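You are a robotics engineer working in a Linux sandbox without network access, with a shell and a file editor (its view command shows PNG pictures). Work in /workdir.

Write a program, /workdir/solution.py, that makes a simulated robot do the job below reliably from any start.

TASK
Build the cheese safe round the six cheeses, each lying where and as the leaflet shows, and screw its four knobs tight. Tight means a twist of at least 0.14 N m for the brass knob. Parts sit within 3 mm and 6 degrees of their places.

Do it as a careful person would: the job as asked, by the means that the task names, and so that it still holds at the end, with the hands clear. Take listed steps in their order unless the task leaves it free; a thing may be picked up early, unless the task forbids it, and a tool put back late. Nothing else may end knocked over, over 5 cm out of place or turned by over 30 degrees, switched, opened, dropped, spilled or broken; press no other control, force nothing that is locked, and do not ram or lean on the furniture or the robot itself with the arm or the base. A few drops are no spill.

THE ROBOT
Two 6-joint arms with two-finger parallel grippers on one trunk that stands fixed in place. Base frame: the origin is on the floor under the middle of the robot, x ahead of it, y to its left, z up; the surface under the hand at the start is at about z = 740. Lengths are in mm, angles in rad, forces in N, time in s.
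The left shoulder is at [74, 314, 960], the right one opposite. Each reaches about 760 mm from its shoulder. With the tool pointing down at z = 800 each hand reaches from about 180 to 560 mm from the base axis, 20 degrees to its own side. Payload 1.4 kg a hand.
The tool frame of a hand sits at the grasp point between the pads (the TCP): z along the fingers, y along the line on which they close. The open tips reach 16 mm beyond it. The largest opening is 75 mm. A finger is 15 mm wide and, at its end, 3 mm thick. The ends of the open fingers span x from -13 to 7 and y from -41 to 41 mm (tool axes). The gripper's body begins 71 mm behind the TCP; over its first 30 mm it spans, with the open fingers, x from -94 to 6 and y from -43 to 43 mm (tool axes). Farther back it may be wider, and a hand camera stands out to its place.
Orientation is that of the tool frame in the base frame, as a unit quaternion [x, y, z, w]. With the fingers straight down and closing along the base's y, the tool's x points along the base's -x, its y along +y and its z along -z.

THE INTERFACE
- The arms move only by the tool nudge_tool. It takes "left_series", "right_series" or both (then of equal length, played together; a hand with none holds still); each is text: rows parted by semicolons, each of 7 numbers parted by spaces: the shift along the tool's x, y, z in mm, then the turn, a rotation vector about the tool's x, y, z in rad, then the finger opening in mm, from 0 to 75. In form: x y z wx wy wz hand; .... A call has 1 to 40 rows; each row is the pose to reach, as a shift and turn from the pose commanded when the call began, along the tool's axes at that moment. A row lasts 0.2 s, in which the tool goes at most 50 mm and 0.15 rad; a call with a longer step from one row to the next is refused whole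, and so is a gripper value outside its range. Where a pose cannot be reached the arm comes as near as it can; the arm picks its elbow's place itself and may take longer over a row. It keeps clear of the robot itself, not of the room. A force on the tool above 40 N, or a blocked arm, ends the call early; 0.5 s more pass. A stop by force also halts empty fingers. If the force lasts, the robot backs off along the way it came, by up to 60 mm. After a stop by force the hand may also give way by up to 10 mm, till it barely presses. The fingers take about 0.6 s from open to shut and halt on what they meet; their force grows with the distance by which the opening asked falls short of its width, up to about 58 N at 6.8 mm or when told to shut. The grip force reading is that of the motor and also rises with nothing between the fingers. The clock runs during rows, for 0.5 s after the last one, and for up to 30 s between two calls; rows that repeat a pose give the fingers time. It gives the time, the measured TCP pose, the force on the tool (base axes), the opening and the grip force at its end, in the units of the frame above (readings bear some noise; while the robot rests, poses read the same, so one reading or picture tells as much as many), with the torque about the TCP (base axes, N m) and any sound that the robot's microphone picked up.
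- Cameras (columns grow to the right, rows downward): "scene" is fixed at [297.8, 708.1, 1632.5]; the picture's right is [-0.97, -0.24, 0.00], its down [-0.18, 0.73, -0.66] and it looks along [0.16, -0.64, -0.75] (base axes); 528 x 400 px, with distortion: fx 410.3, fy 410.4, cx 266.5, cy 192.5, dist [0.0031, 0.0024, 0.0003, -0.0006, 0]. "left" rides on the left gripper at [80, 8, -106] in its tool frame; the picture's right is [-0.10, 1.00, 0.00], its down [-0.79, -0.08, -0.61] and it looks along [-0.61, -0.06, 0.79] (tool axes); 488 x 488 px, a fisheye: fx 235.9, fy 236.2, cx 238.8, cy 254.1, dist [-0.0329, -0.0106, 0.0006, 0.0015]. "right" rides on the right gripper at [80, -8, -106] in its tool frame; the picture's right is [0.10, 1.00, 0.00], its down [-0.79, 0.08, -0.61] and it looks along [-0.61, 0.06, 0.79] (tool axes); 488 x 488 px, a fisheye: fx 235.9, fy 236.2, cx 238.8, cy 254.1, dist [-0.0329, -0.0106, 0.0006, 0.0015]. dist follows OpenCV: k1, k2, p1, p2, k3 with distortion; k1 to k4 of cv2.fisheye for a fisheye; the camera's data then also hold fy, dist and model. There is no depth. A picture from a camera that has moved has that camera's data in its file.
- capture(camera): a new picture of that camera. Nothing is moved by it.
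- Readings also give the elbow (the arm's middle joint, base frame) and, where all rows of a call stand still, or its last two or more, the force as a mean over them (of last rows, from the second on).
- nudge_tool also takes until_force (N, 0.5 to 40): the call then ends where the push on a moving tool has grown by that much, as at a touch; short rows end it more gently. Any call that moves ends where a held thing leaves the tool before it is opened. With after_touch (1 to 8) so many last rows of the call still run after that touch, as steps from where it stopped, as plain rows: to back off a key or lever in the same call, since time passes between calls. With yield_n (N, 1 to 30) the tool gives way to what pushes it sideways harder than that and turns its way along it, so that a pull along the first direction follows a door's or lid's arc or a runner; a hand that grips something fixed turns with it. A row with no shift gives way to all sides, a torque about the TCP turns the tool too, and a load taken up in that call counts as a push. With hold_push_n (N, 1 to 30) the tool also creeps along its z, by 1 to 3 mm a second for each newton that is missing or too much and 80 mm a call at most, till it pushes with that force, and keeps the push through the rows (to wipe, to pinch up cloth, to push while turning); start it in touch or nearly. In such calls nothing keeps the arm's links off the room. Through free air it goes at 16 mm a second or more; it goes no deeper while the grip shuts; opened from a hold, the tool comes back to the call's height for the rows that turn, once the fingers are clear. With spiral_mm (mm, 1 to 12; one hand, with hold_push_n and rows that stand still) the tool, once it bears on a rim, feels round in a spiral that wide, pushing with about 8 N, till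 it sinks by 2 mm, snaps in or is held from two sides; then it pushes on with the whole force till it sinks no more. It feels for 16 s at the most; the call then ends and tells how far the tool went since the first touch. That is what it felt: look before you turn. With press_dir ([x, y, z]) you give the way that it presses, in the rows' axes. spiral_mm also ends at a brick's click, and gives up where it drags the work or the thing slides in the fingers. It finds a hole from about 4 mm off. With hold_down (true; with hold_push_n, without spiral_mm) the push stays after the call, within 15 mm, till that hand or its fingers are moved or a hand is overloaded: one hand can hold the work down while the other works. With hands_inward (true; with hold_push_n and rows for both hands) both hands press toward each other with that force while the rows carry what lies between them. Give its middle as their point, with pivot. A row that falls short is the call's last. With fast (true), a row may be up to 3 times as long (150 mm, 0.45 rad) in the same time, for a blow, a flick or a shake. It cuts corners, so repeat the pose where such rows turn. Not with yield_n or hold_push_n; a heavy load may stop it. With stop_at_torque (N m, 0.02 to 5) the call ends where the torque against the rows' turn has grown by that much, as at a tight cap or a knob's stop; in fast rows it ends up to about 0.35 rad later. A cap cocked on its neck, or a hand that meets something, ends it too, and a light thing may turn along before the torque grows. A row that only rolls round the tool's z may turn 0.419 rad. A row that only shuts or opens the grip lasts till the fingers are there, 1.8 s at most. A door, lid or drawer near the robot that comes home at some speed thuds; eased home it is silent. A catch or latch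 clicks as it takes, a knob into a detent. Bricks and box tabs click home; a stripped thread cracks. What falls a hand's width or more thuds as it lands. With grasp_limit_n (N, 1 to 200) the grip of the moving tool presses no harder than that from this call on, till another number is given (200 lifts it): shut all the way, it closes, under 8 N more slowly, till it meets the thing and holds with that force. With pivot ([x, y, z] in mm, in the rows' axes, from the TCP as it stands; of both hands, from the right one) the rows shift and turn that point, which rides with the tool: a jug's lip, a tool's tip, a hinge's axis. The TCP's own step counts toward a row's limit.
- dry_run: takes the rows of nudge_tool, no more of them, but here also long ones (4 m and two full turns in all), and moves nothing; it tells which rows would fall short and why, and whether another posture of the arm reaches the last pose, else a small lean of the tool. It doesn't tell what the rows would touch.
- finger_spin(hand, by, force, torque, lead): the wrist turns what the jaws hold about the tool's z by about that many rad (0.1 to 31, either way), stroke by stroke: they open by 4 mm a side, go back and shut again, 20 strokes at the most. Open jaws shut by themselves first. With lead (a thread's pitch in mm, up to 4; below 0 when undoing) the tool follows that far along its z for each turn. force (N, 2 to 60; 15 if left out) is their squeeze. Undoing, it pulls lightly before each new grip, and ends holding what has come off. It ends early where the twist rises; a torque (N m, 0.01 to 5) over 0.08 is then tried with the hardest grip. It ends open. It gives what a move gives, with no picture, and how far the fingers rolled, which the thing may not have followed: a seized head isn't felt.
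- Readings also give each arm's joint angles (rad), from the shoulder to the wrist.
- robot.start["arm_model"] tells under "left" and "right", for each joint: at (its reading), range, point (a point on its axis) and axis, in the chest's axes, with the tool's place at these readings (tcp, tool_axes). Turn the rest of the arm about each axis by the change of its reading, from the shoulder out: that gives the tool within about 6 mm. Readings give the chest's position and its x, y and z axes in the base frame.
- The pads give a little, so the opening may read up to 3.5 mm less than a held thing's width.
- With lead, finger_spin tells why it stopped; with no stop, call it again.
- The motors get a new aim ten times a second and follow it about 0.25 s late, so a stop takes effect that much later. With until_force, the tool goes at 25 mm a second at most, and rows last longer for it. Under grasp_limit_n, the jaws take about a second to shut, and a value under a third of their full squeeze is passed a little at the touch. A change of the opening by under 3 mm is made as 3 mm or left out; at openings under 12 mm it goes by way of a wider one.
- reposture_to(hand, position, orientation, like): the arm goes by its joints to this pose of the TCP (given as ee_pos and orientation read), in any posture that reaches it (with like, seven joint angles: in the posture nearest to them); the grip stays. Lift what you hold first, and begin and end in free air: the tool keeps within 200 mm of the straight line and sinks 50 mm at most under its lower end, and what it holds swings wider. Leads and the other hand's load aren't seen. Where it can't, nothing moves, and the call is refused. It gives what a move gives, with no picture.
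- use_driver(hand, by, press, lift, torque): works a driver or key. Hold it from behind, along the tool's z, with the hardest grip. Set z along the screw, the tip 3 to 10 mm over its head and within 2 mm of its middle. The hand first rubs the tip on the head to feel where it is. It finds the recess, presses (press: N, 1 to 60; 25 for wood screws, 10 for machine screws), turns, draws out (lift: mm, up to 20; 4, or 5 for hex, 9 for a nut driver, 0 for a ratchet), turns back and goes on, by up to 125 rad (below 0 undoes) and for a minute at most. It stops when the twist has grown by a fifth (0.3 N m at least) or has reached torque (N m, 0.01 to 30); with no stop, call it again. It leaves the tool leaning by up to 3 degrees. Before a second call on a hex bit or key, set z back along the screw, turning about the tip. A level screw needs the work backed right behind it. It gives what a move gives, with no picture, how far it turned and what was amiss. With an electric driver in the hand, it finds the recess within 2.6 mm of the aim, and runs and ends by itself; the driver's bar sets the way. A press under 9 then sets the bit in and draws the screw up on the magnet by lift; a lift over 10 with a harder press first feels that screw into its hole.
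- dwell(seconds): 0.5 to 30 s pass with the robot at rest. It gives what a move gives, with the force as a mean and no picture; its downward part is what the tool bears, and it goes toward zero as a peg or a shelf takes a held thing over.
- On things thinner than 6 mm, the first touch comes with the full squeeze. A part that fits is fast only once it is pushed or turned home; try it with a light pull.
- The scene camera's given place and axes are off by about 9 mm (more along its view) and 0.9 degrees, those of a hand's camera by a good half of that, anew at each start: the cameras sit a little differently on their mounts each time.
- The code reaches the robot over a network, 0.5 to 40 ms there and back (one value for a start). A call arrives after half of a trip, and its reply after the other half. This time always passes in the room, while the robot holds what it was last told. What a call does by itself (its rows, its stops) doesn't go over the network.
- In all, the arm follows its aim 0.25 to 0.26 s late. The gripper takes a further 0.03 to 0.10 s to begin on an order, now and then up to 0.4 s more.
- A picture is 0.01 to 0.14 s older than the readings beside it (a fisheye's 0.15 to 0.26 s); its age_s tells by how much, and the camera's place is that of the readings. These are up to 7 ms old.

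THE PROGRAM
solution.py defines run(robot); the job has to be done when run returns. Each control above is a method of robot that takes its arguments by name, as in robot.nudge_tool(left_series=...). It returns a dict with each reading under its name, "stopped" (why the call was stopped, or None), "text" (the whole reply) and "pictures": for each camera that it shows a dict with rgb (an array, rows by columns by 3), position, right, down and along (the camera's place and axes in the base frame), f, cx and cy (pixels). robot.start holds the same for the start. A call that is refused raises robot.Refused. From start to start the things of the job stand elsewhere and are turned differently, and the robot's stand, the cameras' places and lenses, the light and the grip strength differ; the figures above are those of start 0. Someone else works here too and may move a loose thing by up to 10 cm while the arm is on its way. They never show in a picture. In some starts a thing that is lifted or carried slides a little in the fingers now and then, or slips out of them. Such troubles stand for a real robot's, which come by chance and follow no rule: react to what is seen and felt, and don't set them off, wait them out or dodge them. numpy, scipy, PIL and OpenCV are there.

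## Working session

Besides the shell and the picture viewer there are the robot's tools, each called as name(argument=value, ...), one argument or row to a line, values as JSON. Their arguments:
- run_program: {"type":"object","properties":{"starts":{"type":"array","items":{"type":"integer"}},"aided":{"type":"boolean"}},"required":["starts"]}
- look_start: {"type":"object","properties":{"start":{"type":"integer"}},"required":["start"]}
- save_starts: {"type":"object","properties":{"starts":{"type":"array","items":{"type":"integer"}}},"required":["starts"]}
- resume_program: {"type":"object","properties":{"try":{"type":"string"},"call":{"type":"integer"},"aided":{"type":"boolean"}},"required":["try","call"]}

Start 0 reads:
t: 0.0
left_ee_pos: [225.4, 503.1, 963.3]
left_orientation: [-0.002, 1.0, 0.004, -0.001]
left_wrist_force: [0.5, 0.2, -0.2]
left_moment: [0.0, 0.03, 0.0]
left_width: 75.1
left_grip_force: 0.1
left_joint angles: [-0.766, 0.072, 0.0, 1.817, 1.248, 1.58, -0.763]
left_elbow: [87.8, 326.9, 1222.9]
right_ee_pos: [322.4, -86.0, 963.2]
right_orientation: [-0.001, 1.0, -0.004, -0.001]
right_wrist_force: [-0.4, 0.0, 0.1]
right_moment: [-0.01, 0.03, 0.01]
right_width: 75.1
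right_grip_force: 0.0
right_joint angles: [0.613, 0.401, 0.0, 1.407, 1.339, 1.576, 0.611]
right_elbow: [161.0, -229.1, 1202.9]
chest position: [-0.1, -0.1, 959.9]
chest axes: [[1.0, -0.0004, 0.0], [0.0004, 1.0, 0.0], [0.0, 0.0, 1.0]]
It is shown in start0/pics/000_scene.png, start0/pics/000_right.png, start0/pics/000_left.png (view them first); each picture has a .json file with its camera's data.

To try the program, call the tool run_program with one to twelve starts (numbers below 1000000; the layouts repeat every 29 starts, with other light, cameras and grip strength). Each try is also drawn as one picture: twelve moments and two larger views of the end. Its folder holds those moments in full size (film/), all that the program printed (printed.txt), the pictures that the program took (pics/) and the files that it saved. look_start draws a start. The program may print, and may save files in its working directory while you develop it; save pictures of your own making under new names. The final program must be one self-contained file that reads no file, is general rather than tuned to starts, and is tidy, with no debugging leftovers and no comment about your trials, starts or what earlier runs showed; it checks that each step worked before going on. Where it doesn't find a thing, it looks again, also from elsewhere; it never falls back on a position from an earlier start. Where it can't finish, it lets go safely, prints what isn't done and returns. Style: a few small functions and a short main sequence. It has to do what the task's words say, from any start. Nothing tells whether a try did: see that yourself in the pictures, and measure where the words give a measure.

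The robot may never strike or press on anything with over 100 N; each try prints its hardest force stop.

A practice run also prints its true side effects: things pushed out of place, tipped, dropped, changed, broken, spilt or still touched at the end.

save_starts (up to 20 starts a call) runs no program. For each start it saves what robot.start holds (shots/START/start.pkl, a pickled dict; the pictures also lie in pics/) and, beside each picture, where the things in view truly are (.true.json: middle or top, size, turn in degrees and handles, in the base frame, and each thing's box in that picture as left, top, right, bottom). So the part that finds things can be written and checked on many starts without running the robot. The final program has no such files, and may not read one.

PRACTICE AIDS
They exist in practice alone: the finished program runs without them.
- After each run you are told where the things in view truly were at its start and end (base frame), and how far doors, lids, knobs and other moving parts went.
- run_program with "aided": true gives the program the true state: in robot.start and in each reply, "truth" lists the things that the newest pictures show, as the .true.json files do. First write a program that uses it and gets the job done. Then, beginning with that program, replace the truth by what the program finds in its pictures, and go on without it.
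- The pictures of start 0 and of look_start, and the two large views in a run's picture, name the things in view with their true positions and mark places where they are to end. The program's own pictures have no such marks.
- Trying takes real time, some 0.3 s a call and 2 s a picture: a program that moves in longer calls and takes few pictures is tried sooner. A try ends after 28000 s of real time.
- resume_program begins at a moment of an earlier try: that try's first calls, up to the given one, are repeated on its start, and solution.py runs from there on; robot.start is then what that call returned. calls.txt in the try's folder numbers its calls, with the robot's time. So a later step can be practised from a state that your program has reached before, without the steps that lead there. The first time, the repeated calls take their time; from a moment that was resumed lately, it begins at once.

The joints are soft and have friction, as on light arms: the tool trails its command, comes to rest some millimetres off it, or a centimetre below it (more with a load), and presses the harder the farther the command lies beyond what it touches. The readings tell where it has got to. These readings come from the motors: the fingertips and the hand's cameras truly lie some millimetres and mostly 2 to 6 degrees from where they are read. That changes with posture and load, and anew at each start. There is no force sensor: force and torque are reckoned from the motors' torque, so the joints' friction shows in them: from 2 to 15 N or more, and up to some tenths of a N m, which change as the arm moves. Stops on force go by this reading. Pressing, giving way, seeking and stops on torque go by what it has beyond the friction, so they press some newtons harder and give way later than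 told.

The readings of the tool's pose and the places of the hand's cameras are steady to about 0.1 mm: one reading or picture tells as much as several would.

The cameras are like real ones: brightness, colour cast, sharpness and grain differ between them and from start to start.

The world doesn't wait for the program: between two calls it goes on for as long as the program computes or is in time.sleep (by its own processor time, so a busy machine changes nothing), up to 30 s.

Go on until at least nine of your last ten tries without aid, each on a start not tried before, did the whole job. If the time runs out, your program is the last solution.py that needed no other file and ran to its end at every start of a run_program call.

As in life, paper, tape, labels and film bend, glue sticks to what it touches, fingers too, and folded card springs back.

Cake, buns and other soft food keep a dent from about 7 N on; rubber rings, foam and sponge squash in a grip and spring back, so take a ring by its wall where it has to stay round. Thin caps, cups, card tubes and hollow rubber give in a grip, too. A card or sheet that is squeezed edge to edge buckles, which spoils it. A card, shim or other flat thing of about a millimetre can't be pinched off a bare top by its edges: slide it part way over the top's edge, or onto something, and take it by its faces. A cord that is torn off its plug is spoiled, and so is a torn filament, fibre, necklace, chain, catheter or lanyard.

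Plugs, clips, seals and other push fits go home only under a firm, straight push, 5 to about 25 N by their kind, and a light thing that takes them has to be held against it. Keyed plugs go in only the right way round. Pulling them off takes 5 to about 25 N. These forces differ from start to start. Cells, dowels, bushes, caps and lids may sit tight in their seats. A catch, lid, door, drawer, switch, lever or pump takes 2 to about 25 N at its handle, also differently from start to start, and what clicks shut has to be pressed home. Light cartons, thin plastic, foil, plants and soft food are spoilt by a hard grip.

```bash
cd /workdir; ls -laR . | head -50; cat start0/pics/*.json; nproc; free -g; python3 -V; pip list 2>/dev/null
```

```text
.:
total 16
drwxr-xr-x  4 agent agent 4096 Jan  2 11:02 .
drwxr-xr-x 22 root  root  4096 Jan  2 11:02 ..
drwxr-xr-x  2 agent agent 4096 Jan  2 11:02 pics
drwxr-xr-x  3 agent agent 4096 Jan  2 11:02 start0

./pics:
total 8
drwxr-xr-x 2 agent agent 4096 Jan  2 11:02 .
drwxr-xr-x 4 agent agent 4096 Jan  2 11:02 ..

./start0:
total 12
drwxr-xr-x 3 agent agent 4096 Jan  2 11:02 .
drwxr-xr-x 4 agent agent 4096 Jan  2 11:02 ..
drwxr-xr-x 2 agent agent 4096 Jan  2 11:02 pics

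./start0/pics:
total 1076
drwxr-xr-x 2 agent agent   4096 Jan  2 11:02 .
drwxr-xr-x 3 agent agent   4096 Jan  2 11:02 ..
-rw-r--r-- 1 agent agent    274 Jan  1  1970 000_left.json
-rw-r--r-- 1 agent agent 353786 Jan  1  1970 000_left.png
-rw-r--r-- 1 agent agent    273 Jan  1  1970 000_right.json
-rw-r--r-- 1 agent agent 342992 Jan  1  1970 000_right.png
-rw-r--r-- 1 agent agent    275 Jan  1  1970 000_scene.json
-rw-r--r-- 1 agent agent 378688 Jan  1  1970 000_scene.png
{"position": [146.7, 510.2, 1070.6], "right": [0.0945, 0.9955, 0.0088], "down": [0.7889, -0.0802, 0.6094], "along": [0.6073, -0.0506, -0.7929], "f": 235.9, "cx": 238.8, "cy": 254.1, "fy": 236.2, "dist": [-0.0329, -0.0106, 0.0006, 0.0015], "model": "fisheye", "age_s": 0.228}{"position": [243.2, -93.0, 1070.6], "right": [-0.0996, 0.995, -0.0076], "down": [0.7889, 0.0837, 0.6088], "along": [0.6064, 0.0547, -0.7933], "f": 235.9, "cx": 238.8, "cy": 254.1, "fy": 236.2, "dist": [-0.0329, -0.0106, 0.0006, 0.0015], "model": "fisheye", "age_s": 0.196}{"position": [297.8, 708.1, 1632.5], "right": [-0.9703, -0.2419, 0.0], "down": [-0.1825, 0.7321, -0.6563], "along": [0.1587, -0.6368, -0.7545], "f": 410.3, "cx": 266.5, "cy": 192.5, "fy": 410.4, "dist": [0.0031, 0.0024, 0.0003, -0.0006, 0], "model": "radial", "age_s": 0.067}2
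               total        used        free      shared  buff/cache   available
Mem:               3           0           3           0           0           3
Swap:              0           0           0
Python 3.13.15
```

View /workdir/start0/pics/000_scene.png

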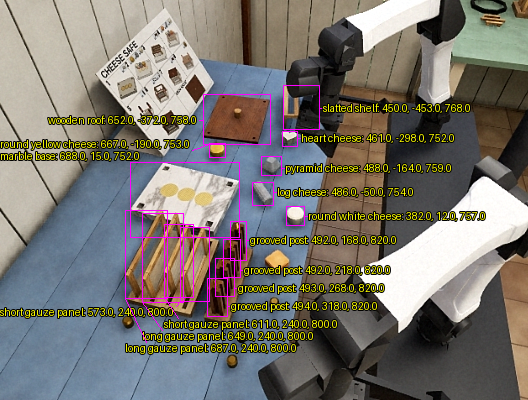

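View /workdir/start0/pics/000_right.png

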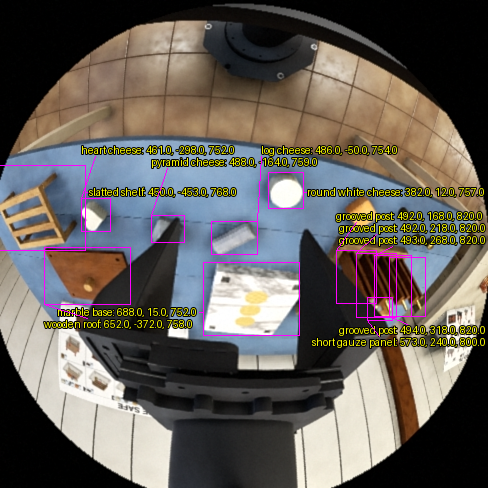

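View /workdir/start0/pics/000_left.png

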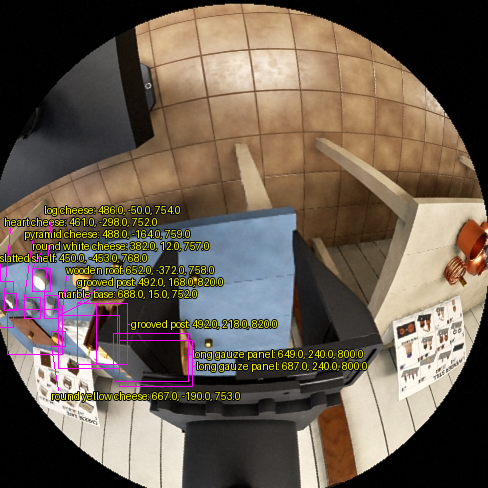

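save_starts(
  starts=[0,1,2,3,4,5,6,7,8,9,10,11,12,13,14,15,16,17,18,19],
)

```text
shots/0: start.pkl, pics/000_scene.true.json, pics/000_right.true.json, pics/000_left.true.json
shots/1: start.pkl, pics/000_scene.true.json, pics/000_right.true.json, pics/000_left.true.json
shots/2: start.pkl, pics/000_scene.true.json, pics/000_right.true.json, pics/000_left.true.json
shots/3: start.pkl, pics/000_scene.true.json, pics/000_right.true.json, pics/000_left.true.json
shots/4: start.pkl, pics/000_scene.true.json, pics/000_right.true.json, pics/000_left.true.json
shots/5: start.pkl, pics/000_scene.true.json, pics/000_right.true.json, pics/000_left.true.json
shots/6: start.pkl, pics/000_scene.true.json, pics/000_right.true.json, pics/000_left.true.json
shots/7: start.pkl, pics/000_scene.true.json, pics/000_right.true.json, pics/000_left.true.json
shots/8: start.pkl, pics/000_scene.true.json, pics/000_right.true.json, pics/000_left.true.json
shots/9: start.pkl, pics/000_scene.true.json, pics/000_right.true.json, pics/000_left.true.json
shots/10: start.pkl, pics/000_scene.true.json, pics/000_right.true.json, pics/000_left.true.json
shots/11: start.pkl, pics/000_scene.true.json, pics/000_right.true.json, pics/000_left.true.json
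shots/12: start.pkl, pics/000_scene.true.json, pics/000_right.true.json, pics/000_left.true.json
shots/13: start.pkl, pics/000_scene.true.json, pics/000_right.true.json, pics/000_left.true.json
shots/14: start.pkl, pics/000_scene.true.json, pics/000_right.true.json, pics/000_left.true.json
shots/15: start.pkl, pics/000_scene.true.json, pics/000_right.true.json, pics/000_left.true.json
shots/16: start.pkl, pics/000_scene.true.json, pics/000_right.true.json, pics/000_left.true.json
shots/17: start.pkl, pics/000_scene.true.json, pics/000_right.true.json, pics/000_left.true.json
shots/18: start.pkl, pics/000_scene.true.json, pics/000_right.true.json, pics/000_left.true.json
shots/19: start.pkl, pics/000_scene.true.json, pics/000_right.true.json, pics/000_left.true.json
```

look_start(
  start=1,
)

```text
t: 0.0
left_ee_pos: [265.6, 459.2, 1003.2]
left_orientation: [-0.001, 1.0, 0.004, 0.0]
left_wrist_force: [0.6, 0.4, 0.6]
left_moment: [-0.01, 0.02, 0.01]
left_width: 74.9
left_grip_force: 0.0
left_joint angles: [-0.565, 0.089, 0.0, 1.641, 1.407, 1.578, -0.562]
left_elbow: [97.2, 322.9, 1223.0]
right_ee_pos: [346.7, -189.2, 963.1]
right_orientation: [-0.001, 1.0, 0.0, 0.0]
right_wrist_force: [-0.1, -0.4, -0.9]
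right_moment: [-0.02, 0.01, 0.0]
right_width: 74.9
right_grip_force: 0.1
right_joint angles: [0.325, 0.295, 0.0, 1.553, 1.293, 1.571, 0.323]
right_elbow: [151.0, -269.2, 1213.0]
chest position: [0.1, -0.2, 960.1]
chest axes: [[1.0, -0.0004, 0.0], [0.0004, 1.0, 0.0], [0.0, 0.0, 1.0]]
pictures: runs/002_start1/pics/000_scene.png, runs/002_start1/pics/000_right.png, runs/002_start1/pics/000_left.png
```

```bash
cd /workdir; ls -R shots/0 runs; for c in scene right left; do echo == $c; cat shots/0/pics/000_$c.true.json; echo; done; python3 -c "
import pickle
s=pickle.load(open('shots/0/start.pkl','rb'))
for k,v in s.items():
    if k=='pictures':
        for kk,vv in v.items(): print(kk,{a:(b if a!='rgb' else b.shape) for a,b in vv.items()})
    else: print(k,':',v)
"
```

```text
runs:
002_start1

runs/002_start1:
pics

runs/002_start1/pics:
000_left.json
000_left.png
000_right.json
000_right.png
000_scene.json
000_scene.png

shots/0:
pics
start.pkl

shots/0/pics:
000_left.json
000_left.png
000_left.true.json
000_right.json
000_right.png
000_right.true.json
000_scene.json
000_scene.png
000_scene.true.json
== scene
{"time_s": 0.0, "things": [{"name": "marble base", "centre": [688.0, 15.0, 752.0], "size": [240.0, 190.0, 24.0], "yaw": 176.0, "tilt": 0, "foot_top_z": [740.0, 764.0], "box": [130, 162, 239, 237]}, {"name": "grooved post", "centre": [494.0, 318.0, 820.0], "size": [26.0, 26.0, 147.0], "yaw": 89.0, "tilt": 0, "foot_top_z": [747.0, 894.0], "box": [207, 278, 227, 316]}, {"name": "grooved post", "centre": [493.0, 268.0, 820.0], "size": [26.0, 26.0, 147.0], "yaw": 89.0, "tilt": 0, "foot_top_z": [747.0, 894.0], "box": [215, 258, 234, 296]}, {"name": "grooved post", "centre": [492.0, 218.0, 820.0], "size": [26.0, 26.0, 147.0], "yaw": 89.0, "tilt": 0, "foot_top_z": [747.0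, 894.0], "box": [223, 239, 240, 277]}, {"name": "grooved post", "centre": [492.0, 168.0, 820.0], "size": [26.0, 26.0, 147.0], "yaw": 89.0, "tilt": 0, "foot_top_z": [747.0, 894.0], "box": [230, 221, 246, 260]}, {"name": "short gauze panel", "centre": [573.0, 240.0, 800.0], "size": [134.0, 8.0, 108.0], "yaw": -90.0, "tilt": 0, "foot_top_z": [746.0, 854.0], "box": [180, 227, 209, 301]}, {"name": "short gauze panel", "centre": [611.0, 240.0, 800.0], "size": [134.0, 8.0, 108.0], "yaw": -90.0, "tilt": 0, "foot_top_z": [746.0, 854.0], "box": [164, 224, 193, 297]}, {"name": "long gauze panel", "centre": [649.0, 240.0, 800.0], "size": [184.0, 8.0, 108.0], "yaw": -90.0, "tilt": 0, "foot_top_z": [746.0, 854.0], "box": [142, 213, 183, 302]}, {"name": "long gauze panel", "centre": [687.0, 240.0, 800.0], "size": [184.0, 8.0, 108.0], "yaw": -90.0, "tilt": 0, "foot_top_z": [746.0, 854.0], "box": [125, 210, 167, 298]}, {"name": "slatted shelf", "centre": [450.0, -453.0, 768.0], "size": [170.0, 120.0, 56.0], "yaw": -79.0, "tilt": 0, "foot_top_z": [740.0, 796.0], "box": [283, 85, 319, 129]}, {"name": "wooden roof", "centre": [652.0, -372.0, 758.0], "size": [232.0, 182.0, 37.0], "yaw": -86.0, "tilt": 0, "foot_top_z": [740.0, 777.0], "box": [203, 94, 270, 144]}, {"name": "round white cheese", "centre": [382.0, 12.0, 757.0], "size": [46.0, 46.0, 34.0], "yaw": 42.0, "tilt": 0, "foot_top_z": [740.0, 774.0], "box": [286, 206, 304, 225]}, {"name": "pyramid cheese", "centre": [488.0, -164.0, 759.0], "size": [46.0, 46.0, 38.0], "yaw": -23.0, "tilt": 0, "foot_top_z": [740.0, 778.0], "box": [261, 156, 281, 175]}, {"name": "round yellow cheese", "centre": [667.0, -190.0, 753.0], "size": [46.0, 46.0, 26.0], "yaw": 17.0, "tilt": 0, "foot_top_z": [740.0, 766.0], "box": [209, 143, 225, 157]}, {"name": "heart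 cheese", "centre": [461.0, -298.0, 752.0], "size": [50.0, 45.0, 24.0], "yaw": -179.0, "tilt": 0, "foot_top_z": [740.0, 764.0], "box": [282, 131, 297, 146]}, {"name": "log cheese", "centre": [486.0, -50.0, 754.0], "size": [32.0, 72.0, 29.0], "yaw": 41.0, "tilt": 0, "foot_top_z": [740.0, 769.0], "box": [252, 182, 273, 205]}]}
== right
{"time_s": 0.0, "things": [{"name": "marble base", "centre": [688.0, 15.0, 752.0], "size": [240.0, 190.0, 24.0], "yaw": 176.0, "tilt": 0, "foot_top_z": [740.0, 764.0], "box": [203, 262, 299, 335]}, {"name": "grooved post", "centre": [494.0, 318.0, 820.0], "size": [26.0, 26.0, 147.0], "yaw": 89.0, "tilt": 0, "foot_top_z": [747.0, 894.0], "box": [389, 257, 425, 316]}, {"name": "grooved post", "centre": [493.0, 268.0, 820.0], "size": [26.0, 26.0, 147.0], "yaw": 89.0, "tilt": 0, "foot_top_z": [747.0, 894.0], "box": [374, 255, 411, 316]}, {"name": "grooved post", "centre": [492.0, 218.0, 820.0], "size": [26.0, 26.0, 147.0], "yaw": 89.0, "tilt": 0, "foot_top_z": [747.0, 894.0], "box": [356, 253, 396, 317]}, {"name": "grooved post", "centre": [492.0, 168.0, 820.0], "size": [26.0, 26.0, 147.0], "yaw": 89.0, "tilt": 0, "foot_top_z": [747.0, 894.0], "box": [336, 250, 376, 303]}, {"name": "short gauze panel", "centre": [573.0, 240.0, 800.0], "size": [134.0, 8.0, 108.0], "yaw": -90.0, "tilt": 0, "foot_top_z": [746.0, 854.0], "box": [367, 297, 392, 320]}, {"name": "short gauze panel", "centre": [611.0, 240.0, 800.0], "size": [134.0, 8.0, 108.0], "yaw": -90.0, "tilt": 0, "foot_top_z": [746.0, 854.0]}, {"name": "long gauze panel", "centre": [649.0, 240.0, 800.0], "size": [184.0, 8.0, 108.0], "yaw": -90.0, "tilt": 0, "foot_top_z": [746.0, 854.0]}, {"name": "long gauze panel", "centre": [687.0, 240.0, 800.0], "size": [184.0, 8.0, 108.0], "yaw": -90.0, "tilt":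 0, "foot_top_z": [746.0, 854.0]}, {"name": "slatted shelf", "centre": [450.0, -453.0, 768.0], "size": [170.0, 120.0, 56.0], "yaw": -79.0, "tilt": 0, "foot_top_z": [740.0, 796.0], "box": [-6, 165, 85, 250]}, {"name": "wooden roof", "centre": [652.0, -372.0, 758.0], "size": [232.0, 182.0, 37.0], "yaw": -86.0, "tilt": 0, "foot_top_z": [740.0, 777.0], "box": [44, 247, 130, 304]}, {"name": "round white cheese", "centre": [382.0, 12.0, 757.0], "size": [46.0, 46.0, 34.0], "yaw": 42.0, "tilt": 0, "foot_top_z": [740.0, 774.0], "box": [268, 172, 303, 208]}, {"name": "pyramid cheese", "centre": [488.0, -164.0, 759.0], "size": [46.0, 46.0, 38.0], "yaw": -23.0, "tilt": 0, "foot_top_z": [740.0, 778.0], "box": [151, 215, 184, 242]}, {"name": "round yellow cheese", "centre": [667.0, -190.0, 753.0], "size": [46.0, 46.0, 26.0], "yaw": 17.0, "tilt": 0, "foot_top_z": [740.0, 766.0]}, {"name": "heart cheese", "centre": [461.0, -298.0, 752.0], "size": [50.0, 45.0, 24.0], "yaw": -179.0, "tilt": 0, "foot_top_z": [740.0, 764.0], "box": [81, 198, 110, 231]}, {"name": "log cheese", "centre": [486.0, -50.0, 754.0], "size": [32.0, 72.0, 29.0], "yaw": 41.0, "tilt": 0, "foot_top_z": [740.0, 769.0], "box": [211, 221, 257, 254]}]}
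== left
{"time_s": 0.0, "things": [{"name": "marble base", "centre": [688.0, 15.0, 752.0], "size": [240.0, 190.0, 24.0], "yaw": 176.0, "tilt": 0, "foot_top_z": [740.0, 764.0], "box": [58, 315, 119, 368]}, {"name": "grooved post", "centre": [494.0, 318.0, 820.0], "size": [26.0, 26.0, 147.0], "yaw": 89.0, "tilt": 0, "foot_top_z": [747.0, 894.0]}, {"name": "grooved post", "centre": [493.0, 268.0, 820.0], "size": [26.0, 26.0, 147.0], "yaw": 89.0, "tilt": 0, "foot_top_z": [747.0, 894.0]}, {"name": "grooved post", "centre": [492.0, 218.0, 820.0], "size": [26.0, 26.0, 147.0], "yaw": 89.0, "tilt": 0, "foot_top_z": [747.0, 894.0], "box": [96, 303, 127, 364]}, {"name": "grooved post", "centre": [492.0, 168.0, 820.0], "size": [26.0, 26.0, 147.0], "yaw": 89.0, "tilt": 0, "foot_top_z": [747.0, 894.0], "box": [77, 303, 117, 364]}, {"name": "short gauze panel", "centre": [573.0, 240.0, 800.0], "size": [134.0, 8.0, 108.0], "yaw": -90.0, "tilt": 0, "foot_top_z": [746.0, 854.0]}, {"name": "short gauze panel", "centre": [611.0, 240.0, 800.0], "size": [134.0, 8.0, 108.0], "yaw": -90.0, "tilt": 0, "foot_top_z": [746.0, 854.0]}, {"name": "long gauze panel", "centre": [649.0, 240.0, 800.0], "size": [184.0, 8.0, 108.0], "yaw": -90.0, "tilt": 0, "foot_top_z": [746.0, 854.0], "box": [113, 333, 188, 381]}, {"name": "long gauze panel", "centre": [687.0, 240.0, 800.0], "size": [184.0, 8.0, 108.0], "yaw": -90.0, "tilt": 0, "foot_top_z": [746.0, 854.0], "box": [119, 340, 192, 386]}, {"name": "slatted shelf", "centre": [450.0, -453.0, 768.0], "size": [170.0, 120.0, 56.0], "yaw": -79.0, "tilt": 0, "foot_top_z": [740.0, 796.0], "box": [-13, 281, 13, 327]}, {"name": "wooden roof", "centre": [652.0, -372.0, 758.0], "size": [232.0, 182.0, 37.0], "yaw": -86.0, "tilt": 0, "foot_top_z": [740.0, 777.0], "box":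 [7, 309, 62, 354]}, {"name": "round white cheese", "centre": [382.0, 12.0, 757.0], "size": [46.0, 46.0, 34.0], "yaw": 42.0, "tilt": 0, "foot_top_z": [740.0, 774.0], "box": [32, 268, 50, 291]}, {"name": "pyramid cheese", "centre": [488.0, -164.0, 759.0], "size": [46.0, 46.0, 38.0], "yaw": -23.0, "tilt": 0, "foot_top_z": [740.0, 778.0], "box": [24, 297, 40, 318]}, {"name": "round yellow cheese", "centre": [667.0, -190.0, 753.0], "size": [46.0, 46.0, 26.0], "yaw": 17.0, "tilt": 0, "foot_top_z": [740.0, 766.0], "box": [51, 331, 65, 346]}, {"name": "heart cheese", "centre": [461.0, -298.0, 752.0], "size": [50.0, 45.0, 24.0], "yaw": -179.0, "tilt": 0, "foot_top_z": [740.0, 764.0], "box": [4, 293, 16, 310]}, {"name": "log cheese", "centre": [486.0, -50.0, 754.0], "size": [32.0, 72.0, 29.0], "yaw": 41.0, "tilt": 0, "foot_top_z": [740.0, 769.0], "box": [44, 295, 58, 318]}]}
stopped : None
text : t: 0.0
left_ee_pos: [225.4, 503.1, 963.3]
left_orientation: [-0.002, 1.0, 0.004, -0.001]
left_wrist_force: [0.5, 0.2, -0.2]
left_moment: [0.0, 0.03, 0.0]
left_width: 75.1
left_grip_force: 0.1
left_joint angles: [-0.766, 0.072, 0.0, 1.817, 1.248, 1.58, -0.763]
left_elbow: [87.8, 326.9, 1222.9]
right_ee_pos: [322.4, -86.0, 963.2]
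right_orientation: [-0.001, 1.0, -0.004, -0.001]
right_wrist_force: [-0.4, 0.0, 0.1]
right_moment: [-0.01, 0.03, 0.01]
right_width: 75.1
right_grip_force: 0.0
right_joint angles: [0.613, 0.401, 0.0, 1.407, 1.339, 1.576, 0.611]
right_elbow: [161.0, -229.1, 1202.9]
chest position: [-0.1, -0.1, 959.9]
chest axes: [[1.0, -0.0004, 0.0], [0.0004, 1.0, 0.0], [0.0, 0.0, 1.0]]
t : 0.0
left_ee_pos : [225.4, 503.1, 963.3]
left_orientation : [-0.002, 1.0, 0.004, -0.001]
left_wrist_force : [0.5, 0.2, -0.2]
left_moment : [0.0, 0.03, 0.0]
left_width : 75.1
left_grip_force : 0.1
left_joint angles : [-0.766, 0.072, 0.0, 1.817, 1.248, 1.58, -0.763]
left_elbow : [87.8, 326.9, 1222.9]
right_ee_pos : [322.4, -86.0, 963.2]
right_orientation : [-0.001, 1.0, -0.004, -0.001]
right_wrist_force : [-0.4, 0.0, 0.1]
right_moment : [-0.01, 0.03, 0.01]
right_width : 75.1
right_grip_force : 0.0
right_joint angles : [0.613, 0.401, 0.0, 1.407, 1.339, 1.576, 0.611]
right_elbow : [161.0, -229.1, 1202.9]
chest position : [-0.1, -0.1, 959.9]
chest axes : [[1.0, -0.0004, 0.0], [0.0004, 1.0, 0.0], [0.0, 0.0, 1.0]]
scene {'position': array([ 297.8,  708.1, 1632.5]), 'right': array([-0.9703, -0.2419,  0.    ]), 'down': array([-0.1825,  0.7321, -0.6563]), 'along': array([ 0.1587, -0.6368, -0.7545]), 'f': 410.3, 'cx': 266.5, 'cy': 192.5, 'fy': 410.4, 'dist': array([ 0.0031,  0.0024,  0.0003, -0.0006,  0.    ]), 'model': 'radial', 'age_s': 0.067, 'rgb': (400, 528, 3)}
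right {'position': array([ 243.2,  -93. , 1070.6]), 'right': array([-0.0996,  0.995 , -0.0076]), 'down': array([0.7889, 0.0837, 0.6088]), 'along': array([ 0.6064,  0.0547, -0.7933]), 'f': 235.9, 'cx': 238.8, 'cy': 254.1, 'fy': 236.2, 'dist': array([-0.0329, -0.0106,  0.0006,  0.0015]), 'model': 'fisheye', 'age_s': 0.196, 'rgb': (488, 488, 3)}
left {'position': array([ 146.7,  510.2, 1070.6]), 'right': array([0.0945, 0.9955, 0.0088]), 'down': array([ 0.7889, -0.0802,  0.6094]), 'along': array([ 0.6073, -0.0506, -0.7929]), 'f': 235.9, 'cx': 238.8, 'cy': 254.1, 'fy': 236.2, 'dist': array([-0.0329, -0.0106,  0.0006,  0.0015]), 'model': 'fisheye', 'age_s': 0.228, 'rgb': (488, 488, 3)}
arm_model : {'left': {'at': [-0.76655, 0.07243, 0.0, 1.81706, 1.24721, 1.57882, -0.76271], 'range': [[-2.58309, 3.01942], [-1.53589, 2.05949], [0.0, 0.0], [0.03491, 3.05433], [-1.53589, 1.53589], [0.03491, 3.10669], [-2.05949, 2.05949]], 'point': [[60.0, 300.0, -40.9], [74.4, 313.9, 0.0], [74.4, 313.9, 0.0], [88.2, 327.1, 263.3], [269.3, 501.5, 243.5], [298.0, 529.2, 169.7], [269.5, 502.1, 134.2]], 'axis': [[0.0, 0.0, -1.0], [-0.6936, 0.7204, 0.0], [0.0, 0.0, 0.0], [-0.6936, 0.7204, 0.0], [-0.6936, 0.7204, 0.0], [0.7204, 0.6936, 0.005], [0.0019, -0.0092, 1.0]], 'slides': [False, False, False, False, False, False, False], 'tcp': [225.2, 503.1, 3.3], 'tool_axes': [[-1.0, -0.0038, 0.0019], [-0.0038, 1.0, 0.0092], [-0.0019, 0.0092, -1.0]]}, 'right': {'at': [0.61279, 0.4016, 0.0, 1.40761, 1.33919, 1.57586, 0.61017], 'range': [[-2.58309, 3.01942], [-1.53589, 2.05949], [0.0, 0.0], [0.03491, 3.05433], [-1.53589, 1.53589], [0.03491, 3.10669], [-2.05949, 2.05949]], 'point': [[60.0, -300.0, -40.9], [76.3, -288.5, 0.0], [76.3, -288.5, 0.0], [160.8, -229.1, 243.0], [367.1, -84.1, 243.5], [399.0, -61.6, 169.2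], [366.6, -84.6, 134.2]], 'axis': [[0.0, 0.0, 1.0], [-0.5751, 0.8181, 0.0], [0.0, 0.0, 0.0], [-0.5751, 0.8181, 0.0], [-0.5751, 0.8181, 0.0], [-0.818, -0.5751, 0.0067], [-0.0026, -0.0079, -1.0]], 'slides': [False, False, False, False, False, False, False], 'tcp': [322.3, -85.8, 3.3], 'tool_axes': [[-1.0, -0.0026, 0.0026], [-0.0027, 1.0, -0.0079], [-0.0026, -0.0079, -1.0]]}}
```

save_starts(
  starts=[20,21,22,23,24,25,26,27,28],
)

```text
shots/20: start.pkl, pics/000_scene.true.json, pics/000_right.true.json, pics/000_left.true.json
shots/21: start.pkl, pics/000_scene.true.json, pics/000_right.true.json, pics/000_left.true.json
shots/22: start.pkl, pics/000_scene.true.json, pics/000_right.true.json, pics/000_left.true.json
shots/23: start.pkl, pics/000_scene.true.json, pics/000_right.true.json, pics/000_left.true.json
shots/24: start.pkl, pics/000_scene.true.json, pics/000_right.true.json, pics/000_left.true.json
shots/25: start.pkl, pics/000_scene.true.json, pics/000_right.true.json, pics/000_left.true.json
shots/26: start.pkl, pics/000_scene.true.json, pics/000_right.true.json, pics/000_left.true.json
shots/27: start.pkl, pics/000_scene.true.json, pics/000_right.true.json, pics/000_left.true.json
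shots/28: start.pkl, pics/000_scene.true.json, pics/000_right.true.json, pics/000_left.true.json
```

View /workdir/runs/002_start1/pics/000_scene.png

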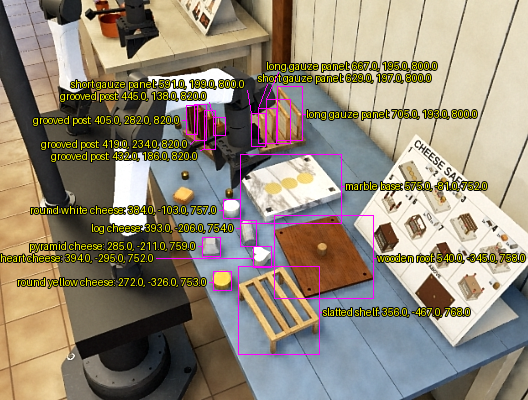

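```bash
cd /workdir; mkdir -p tmp; cat > tools.py <<'E'
import cv2, numpy as np, json, pickle, glob, os
def montage(files, cols, scale=1.0, out='tmp/m.png', labels=None):
    ims=[cv2.imread(f) if isinstance(f,str) else f for f in files]
    ims=[cv2.resize(i,None,fx=scale,fy=scale,interpolation=cv2.INTER_CUBIC if scale>1 else cv2.INTER_AREA) for i in ims]
    h=max(i.shape[0] for i in ims); w=max(i.shape[1] for i in ims)
    rows=(len(ims)+cols-1)//cols
    M=np.zeros((rows*h,cols*w,3),np.uint8)
    for k,i in enumerate(ims):
        r,c=divmod(k,cols); M[r*h:r*h+i.shape[0],c*w:c*w+i.shape[1]]=i
        if labels: cv2.putText(M,str(labels[k]),(c*w+4,r*h+16),0,0.55,(0,255,0),2)
    cv2.imwrite(out,M)
E
python3 -c "
from tools import *
montage(['shots/%d/pics/000_scene.png'%i for i in range(12)],3,1.0,'tmp/a.png',list(range(12)))
montage(['shots/1/pics/000_scene.png'],1,3,'tmp/b.png')
for s in range(29):
    T={}
    for c in ('scene','right','left'):
        for t in json.load(open('shots/%d/pics/000_%s.true.json'%(s,c)))['things']:
            T[(t['name'],tuple(t['centre']))]=t
    print(s,' | '.join('%s %d,%d,%d'%(t['name'].replace(' cheese','').replace('gauze panel','').replace('grooved ','').replace('round ','').split()[-1],t['centre'][0],t['centre'][1],t['yaw']) for t in T.values()), set(t['foot_top_z'][0] for t in T.values()))
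"
```

```text
0 base 688,15,176 | post 494,318,89 | post 493,268,89 | post 492,218,89 | post 492,168,89 | short 573,240,-90 | short 611,240,-90 | long 649,240,-90 | long 687,240,-90 | shelf 450,-453,-79 | roof 652,-372,-86 | white 382,12,42 | pyramid 488,-164,-23 | yellow 667,-190,17 | heart 461,-298,-179 | log 486,-50,41 {746.0, 747.0, 740.0}
1 base 575,-81,-179 | post 405,282,105 | post 419,234,105 | post 432,186,105 | post 445,138,105 | short 591,199,-93 | short 629,197,-93 | long 667,195,-93 | long 705,193,-93 | shelf 356,-467,93 | roof 540,-345,-96 | white 384,-103,70 | pyramid 285,-211,158 | yellow 272,-326,0 | heart 394,-295,76 | log 393,-206,165 {746.0, 747.0, 740.0}
2 base 487,-132,-86 | post 359,326,80 | post 351,277,80 | post 342,228,80 | post 333,179,80 | short 456,126,-73 | short 492,137,-73 | long 529,148,-73 | long 565,159,-73 | shelf 302,-459,-94 | roof 490,-430,-88 | white 309,16,-102 | pyramid 335,-152,-4 | yellow 291,-65,67 | heart 336,-297,168 | log 241,391,-128 {746.0, 747.0, 740.0}
3 base 638,-130,-96 | post 490,291,93 | post 493,241,93 | post 496,191,93 | post 499,141,93 | short 604,169,-106 | short 641,158,-106 | long 677,148,-106 | long 714,138,-106 | shelf 381,-524,-94 | roof 558,-453,-89 | white 473,-145,-133 | pyramid 415,-353,-98 | yellow 373,-46,14 | heart 344,-380,5 | log 341,325,-20 {746.0, 747.0, 740.0}
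4 base 536,-66,-101 | post 313,281,94 | post 317,231,94 | post 321,181,94 | post 324,131,94 | short 427,208,-88 | short 465,209,-88 | long 503,211,-88 | long 541,212,-88 | shelf 271,-498,-85 | roof 469,-409,102 | white 226,-122,34 | pyramid 304,-183,-97 | yellow 232,-304,-138 | heart 230,48,86 | log 448,419,-39 {746.0, 747.0, 740.0}
5 base 611,11,-173 | post 327,410,92 | post 329,360,92 | post 331,310,92 | post 333,260,92 | short 550,313,-94 | short 588,311,-94 | long 626,309,-94 | long 664,306,-94 | shelf 328,-374,-92 | roof 522,-396,-98 | white 293,51,-46 | pyramid 362,-236,-39 | yellow 552,-198,-53 | heart 442,-185,78 | log 313,-53,52 {746.0, 747.0, 740.0}
6 base 652,-94,-169 | post 444,314,90 | post 443,264,90 | post 443,214,90 | post 443,164,90 | short 587,205,-102 | short 624,197,-102 | long 661,189,-102 | long 699,181,-102 | shelf 400,-484,77 | roof 606,-394,-89 | white 307,208,67 | pyramid 343,-303,43 | yellow 453,-327,-179 | heart 468,-213,175 | log 378,-166,-158 {746.0, 747.0, 740.0}
7 base 636,-79,167 | post 413,292,96 | post 418,243,96 | post 423,193,96 | post 428,143,96 | short 647,159,-73 | short 683,170,-73 | long 720,182,-73 | long 756,193,-73 | shelf 397,-473,-77 | roof 595,-425,-94 | white 336,207,-56 | pyramid 443,-190,-162 | yellow 297,-139,31 | heart 335,-230,165 | log 424,56,-133 {746.0, 747.0, 740.0}
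8 base 489,-76,-89 | post 318,302,99 | post 326,252,99 | post 334,203,99 | post 342,154,99 | short 448,201,-103 | short 485,192,-103 | long 522,184,-103 | long 559,175,-103 | shelf 271,-467,-82 | roof 465,-390,-81 | white 236,-65,138 | pyramid 346,-184,-124 | yellow 264,-206,-42 | heart 233,-318,-71 | log 268,57,-128 {746.0, 747.0, 740.0}
9 base 549,-197,-90 | post 475,151,93 | post 478,101,93 | post 480,51,93 | post 483,1,93 | short 598,104,-93 | short 636,103,-93 | long 674,101,-93 | long 712,99,-93 | shelf 411,-508,-105 | roof 602,-458,-93 | white 731,-90,62 | pyramid 329,-118,-72 | yellow 335,-256,132 | heart 408,-252,-85 | log 356,46,-93 {746.0, 747.0, 740.0}
10 base 678,-27,82 | post 441,386,78 | post 430,337,78 | post 420,288,78 | post 410,239,78 | short 516,241,-91 | short 554,241,-91 | long 592,240,-91 | long 630,240,-91 | shelf 370,-295,-88 | roof 555,-361,-96 | white 721,181,-145 | pyramid 512,48,-173 | yellow 479,-149,-31 | heart 354,-39,140 | log 501,-74,-68 {746.0, 747.0, 740.0}
11 base 551,-46,-90 | post 347,387,102 | post 357,338,102 | post 367,289,102 | post 377,240,102 | short 460,313,-88 | short 498,314,-88 | long 536,315,-88 | long 574,316,-88 | shelf 322,-365,-85 | roof 540,-310,1 | white 688,140,98 | pyramid 388,168,-173 | yellow 379,52,154 | heart 389,-173,18 | log 261,405,-153 {746.0, 747.0, 740.0}
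12 base 700,-56,15 | post 422,317,64 | post 401,272,64 | post 379,227,64 | post 357,182,64 | short 535,201,-88 | short 573,202,-88 | long 611,204,-88 | long 649,205,-88 | shelf 395,-497,-105 | roof 607,-416,-86 | white 432,-81,89 | pyramid 489,-172,131 | yellow 357,-50,-90 | heart 368,-342,-79 | log 397,-170,103 {746.0, 747.0, 740.0}
13 base 646,-74,178 | post 433,309,90 | post 433,259,90 | post 433,209,90 | post 433,159,90 | short 565,160,-67 | short 600,175,-67 | long 635,190,-67 | long 670,204,-67 | shelf 416,-578,89 | roof 558,-376,2 | white 364,208,96 | pyramid 341,116,112 | yellow 317,-258,4 | heart 386,-240,94 | log 426,-11,-28 {746.0, 747.0, 740.0}
14 base 599,-31,-101 | post 298,289,85 | post 294,239,85 | post 290,189,85 | post 286,139,85 | short 409,248,-96 | short 447,244,-96 | long 485,239,-96 | long 523,235,-96 | shelf 248,-358,-89 | roof 435,-424,81 | white 277,-212,110 | pyramid 359,-240,-110 | yellow 419,27,61 | heart 302,-126,-40 | log 186,32,-125 {746.0, 747.0, 740.0}
15 base 527,-139,-90 | post 397,299,96 | post 403,249,96 | post 409,200,96 | post 414,150,96 | short 544,116,-69 | short 579,129,-69 | long 615,143,-69 | long 650,156,-69 | shelf 338,-484,-93 | roof 544,-431,-100 | white 355,-101,-132 | pyramid 279,-209,-78 | yellow 366,-254,18 | heart 314,-337,59 | log 308,172,-135 {746.0, 747.0, 740.0}
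16 base 562,-52,-171 | post 364,344,86 | post 361,294,86 | post 358,244,86 | post 355,194,86 | short 512,254,-60 | short 545,273,-60 | long 578,292,-60 | long 611,311,-60 | shelf 339,-445,-72 | roof 539,-383,-94 | white 357,-188,-88 | pyramid 339,54,-49 | yellow 373,-118,15 | heart 370,-272,-73 | log 430,103,-102 {746.0, 747.0, 740.0}
17 base 534,-32,-92 | post 375,410,90 | post 375,360,90 | post 375,310,90 | post 375,260,90 | short 483,263,-92 | short 521,261,-92 | long 559,260,-92 | long 597,258,-92 | shelf 330,-318,-82 | roof 517,-298,-88 | white 279,280,4 | pyramid 330,-153,29 | yellow 268,51,-115 | heart 324,-61,180 | log 701,96,-47 {746.0, 747.0, 740.0}
18 base 567,-95,167 | post 434,371,120 | post 459,328,120 | post 485,285,120 | post 510,241,120 | short 621,233,-92 | short 659,232,-92 | long 697,230,-92 | long 735,229,-92 | shelf 371,-440,-83 | roof 578,-333,177 | white 390,-102,-95 | pyramid 556,64,4 | yellow 381,-307,8 | heart 408,62,-1 | log 372,143,-87 {746.0, 747.0, 740.0}
19 base 530,-65,-176 | post 351,297,76 | post 338,248,76 | post 326,200,76 | post 313,151,76 | short 462,173,-96 | short 500,170,-96 | long 537,166,-96 | long 575,162,-96 | shelf 263,-383,-94 | roof 507,-434,-87 | white 218,-48,6 | pyramid 224,-201,147 | yellow 375,-228,-144 | heart 299,-224,174 | log 309,81,96 {746.0, 747.0, 740.0}
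20 base 604,-155,-90 | post 496,273,75 | post 483,224,75 | post 470,176,75 | post 457,128,75 | short 627,139,-65 | short 662,155,-65 | long 696,171,-65 | long 730,187,-65 | shelf 413,-534,-88 | roof 616,-439,87 | white 381,16,102 | pyramid 466,-396,26 | yellow 747,-212,28 | heart 335,-300,-51 | log 483,26,-82 {746.0, 747.0, 740.0}
21 base 545,-170,-172 | post 431,256,99 | post 438,206,99 | post 446,157,99 | post 453,108,99 | short 616,138,-121 | short 648,118,-121 | long 681,99,-121 | long 714,79,-121 | shelf 378,-499,-76 | roof 580,-476,-89 | white 357,-43,-100 | pyramid 366,-224,173 | yellow 316,-337,11 | heart 399,-329,-99 | log 472,44,91 {746.0, 747.0, 740.0}
22 base 573,-43,84 | post 331,250,119 | post 355,207,119 | post 380,163,119 | post 404,119,119 | short 522,220,-82 | short 560,225,-82 | long 598,230,-82 | long 635,236,-82 | shelf 269,-507,-86 | roof 453,-384,-84 | white 220,106,-152 | pyramid 408,-2,159 | yellow 363,-175,-31 | heart 290,-310,15 | log 224,272,-21 {746.0, 747.0, 740.0}
23 base 664,-109,-97 | post 473,201,92 | post 475,151,92 | post 477,101,92 | post 479,51,92 | short 598,170,-86 | short 636,173,-86 | long 674,175,-86 | long 712,178,-86 | shelf 411,-531,-93 | roof 627,-532,-107 | white 458,-209,-129 | pyramid 518,-312,131 | yellow 380,-32,33 | heart 374,-354,115 | log 482,-32,-63 {746.0, 747.0, 740.0}
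24 base 629,14,93 | post 446,435,94 | post 450,386,94 | post 453,336,94 | post 457,286,94 | short 567,287,-76 | short 604,297,-76 | long 641,306,-76 | long 678,315,-76 | shelf 400,-353,91 | roof 594,-318,-94 | white 348,121,-36 | pyramid 400,-129,-140 | yellow 430,133,-42 | heart 318,-57,-92 | log 336,288,176 {746.0, 747.0, 740.0}
25 base 652,-15,87 | post 380,302,97 | post 386,253,97 | post 392,203,97 | post 398,153,97 | short 516,263,-95 | short 553,260,-95 | long 591,257,-95 | long 629,254,-95 | shelf 406,-490,95 | roof 536,-258,-3 | white 280,151,-131 | pyramid 342,-151,-69 | yellow 379,28,-13 | heart 376,-65,-8 | log 464,-61,157 {746.0, 747.0, 740.0}
26 base 559,-53,6 | post 400,369,83 | post 394,320,83 | post 388,270,83 | post 382,220,83 | short 496,271,-107 | short 532,261,-107 | long 568,250,-107 | long 605,239,-107 | shelf 381,-467,-83 | roof 561,-374,-92 | white 306,240,177 | pyramid 367,29,12 | yellow 306,-76,0 | heart 312,-312,-143 | log 292,319,-153 {746.0, 747.0, 740.0}
27 base 506,-176,178 | post 433,289,69 | post 415,242,69 | post 397,195,69 | post 379,149,69 | short 521,69,-87 | short 559,71,-87 | long 596,73,-87 | long 634,75,-87 | shelf 313,-531,-91 | roof 510,-484,-94 | white 441,-24,-153 | pyramid 317,-264,143 | yellow 249,-350,-37 | heart 342,-362,-85 | log 340,60,-95 {746.0, 747.0, 740.0}
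28 base 622,-30,-95 | post 486,379,93 | post 489,330,93 | post 491,280,93 | post 494,230,93 | short 626,283,-116 | short 660,266,-116 | long 695,249,-116 | long 729,233,-116 | shelf 439,-441,-93 | roof 621,-397,87 | white 456,-155,102 | pyramid 545,-208,-16 | yellow 448,-20,5 | heart 475,-295,19 | log 469,146,-6 {746.0, 747.0, 740.0}
```

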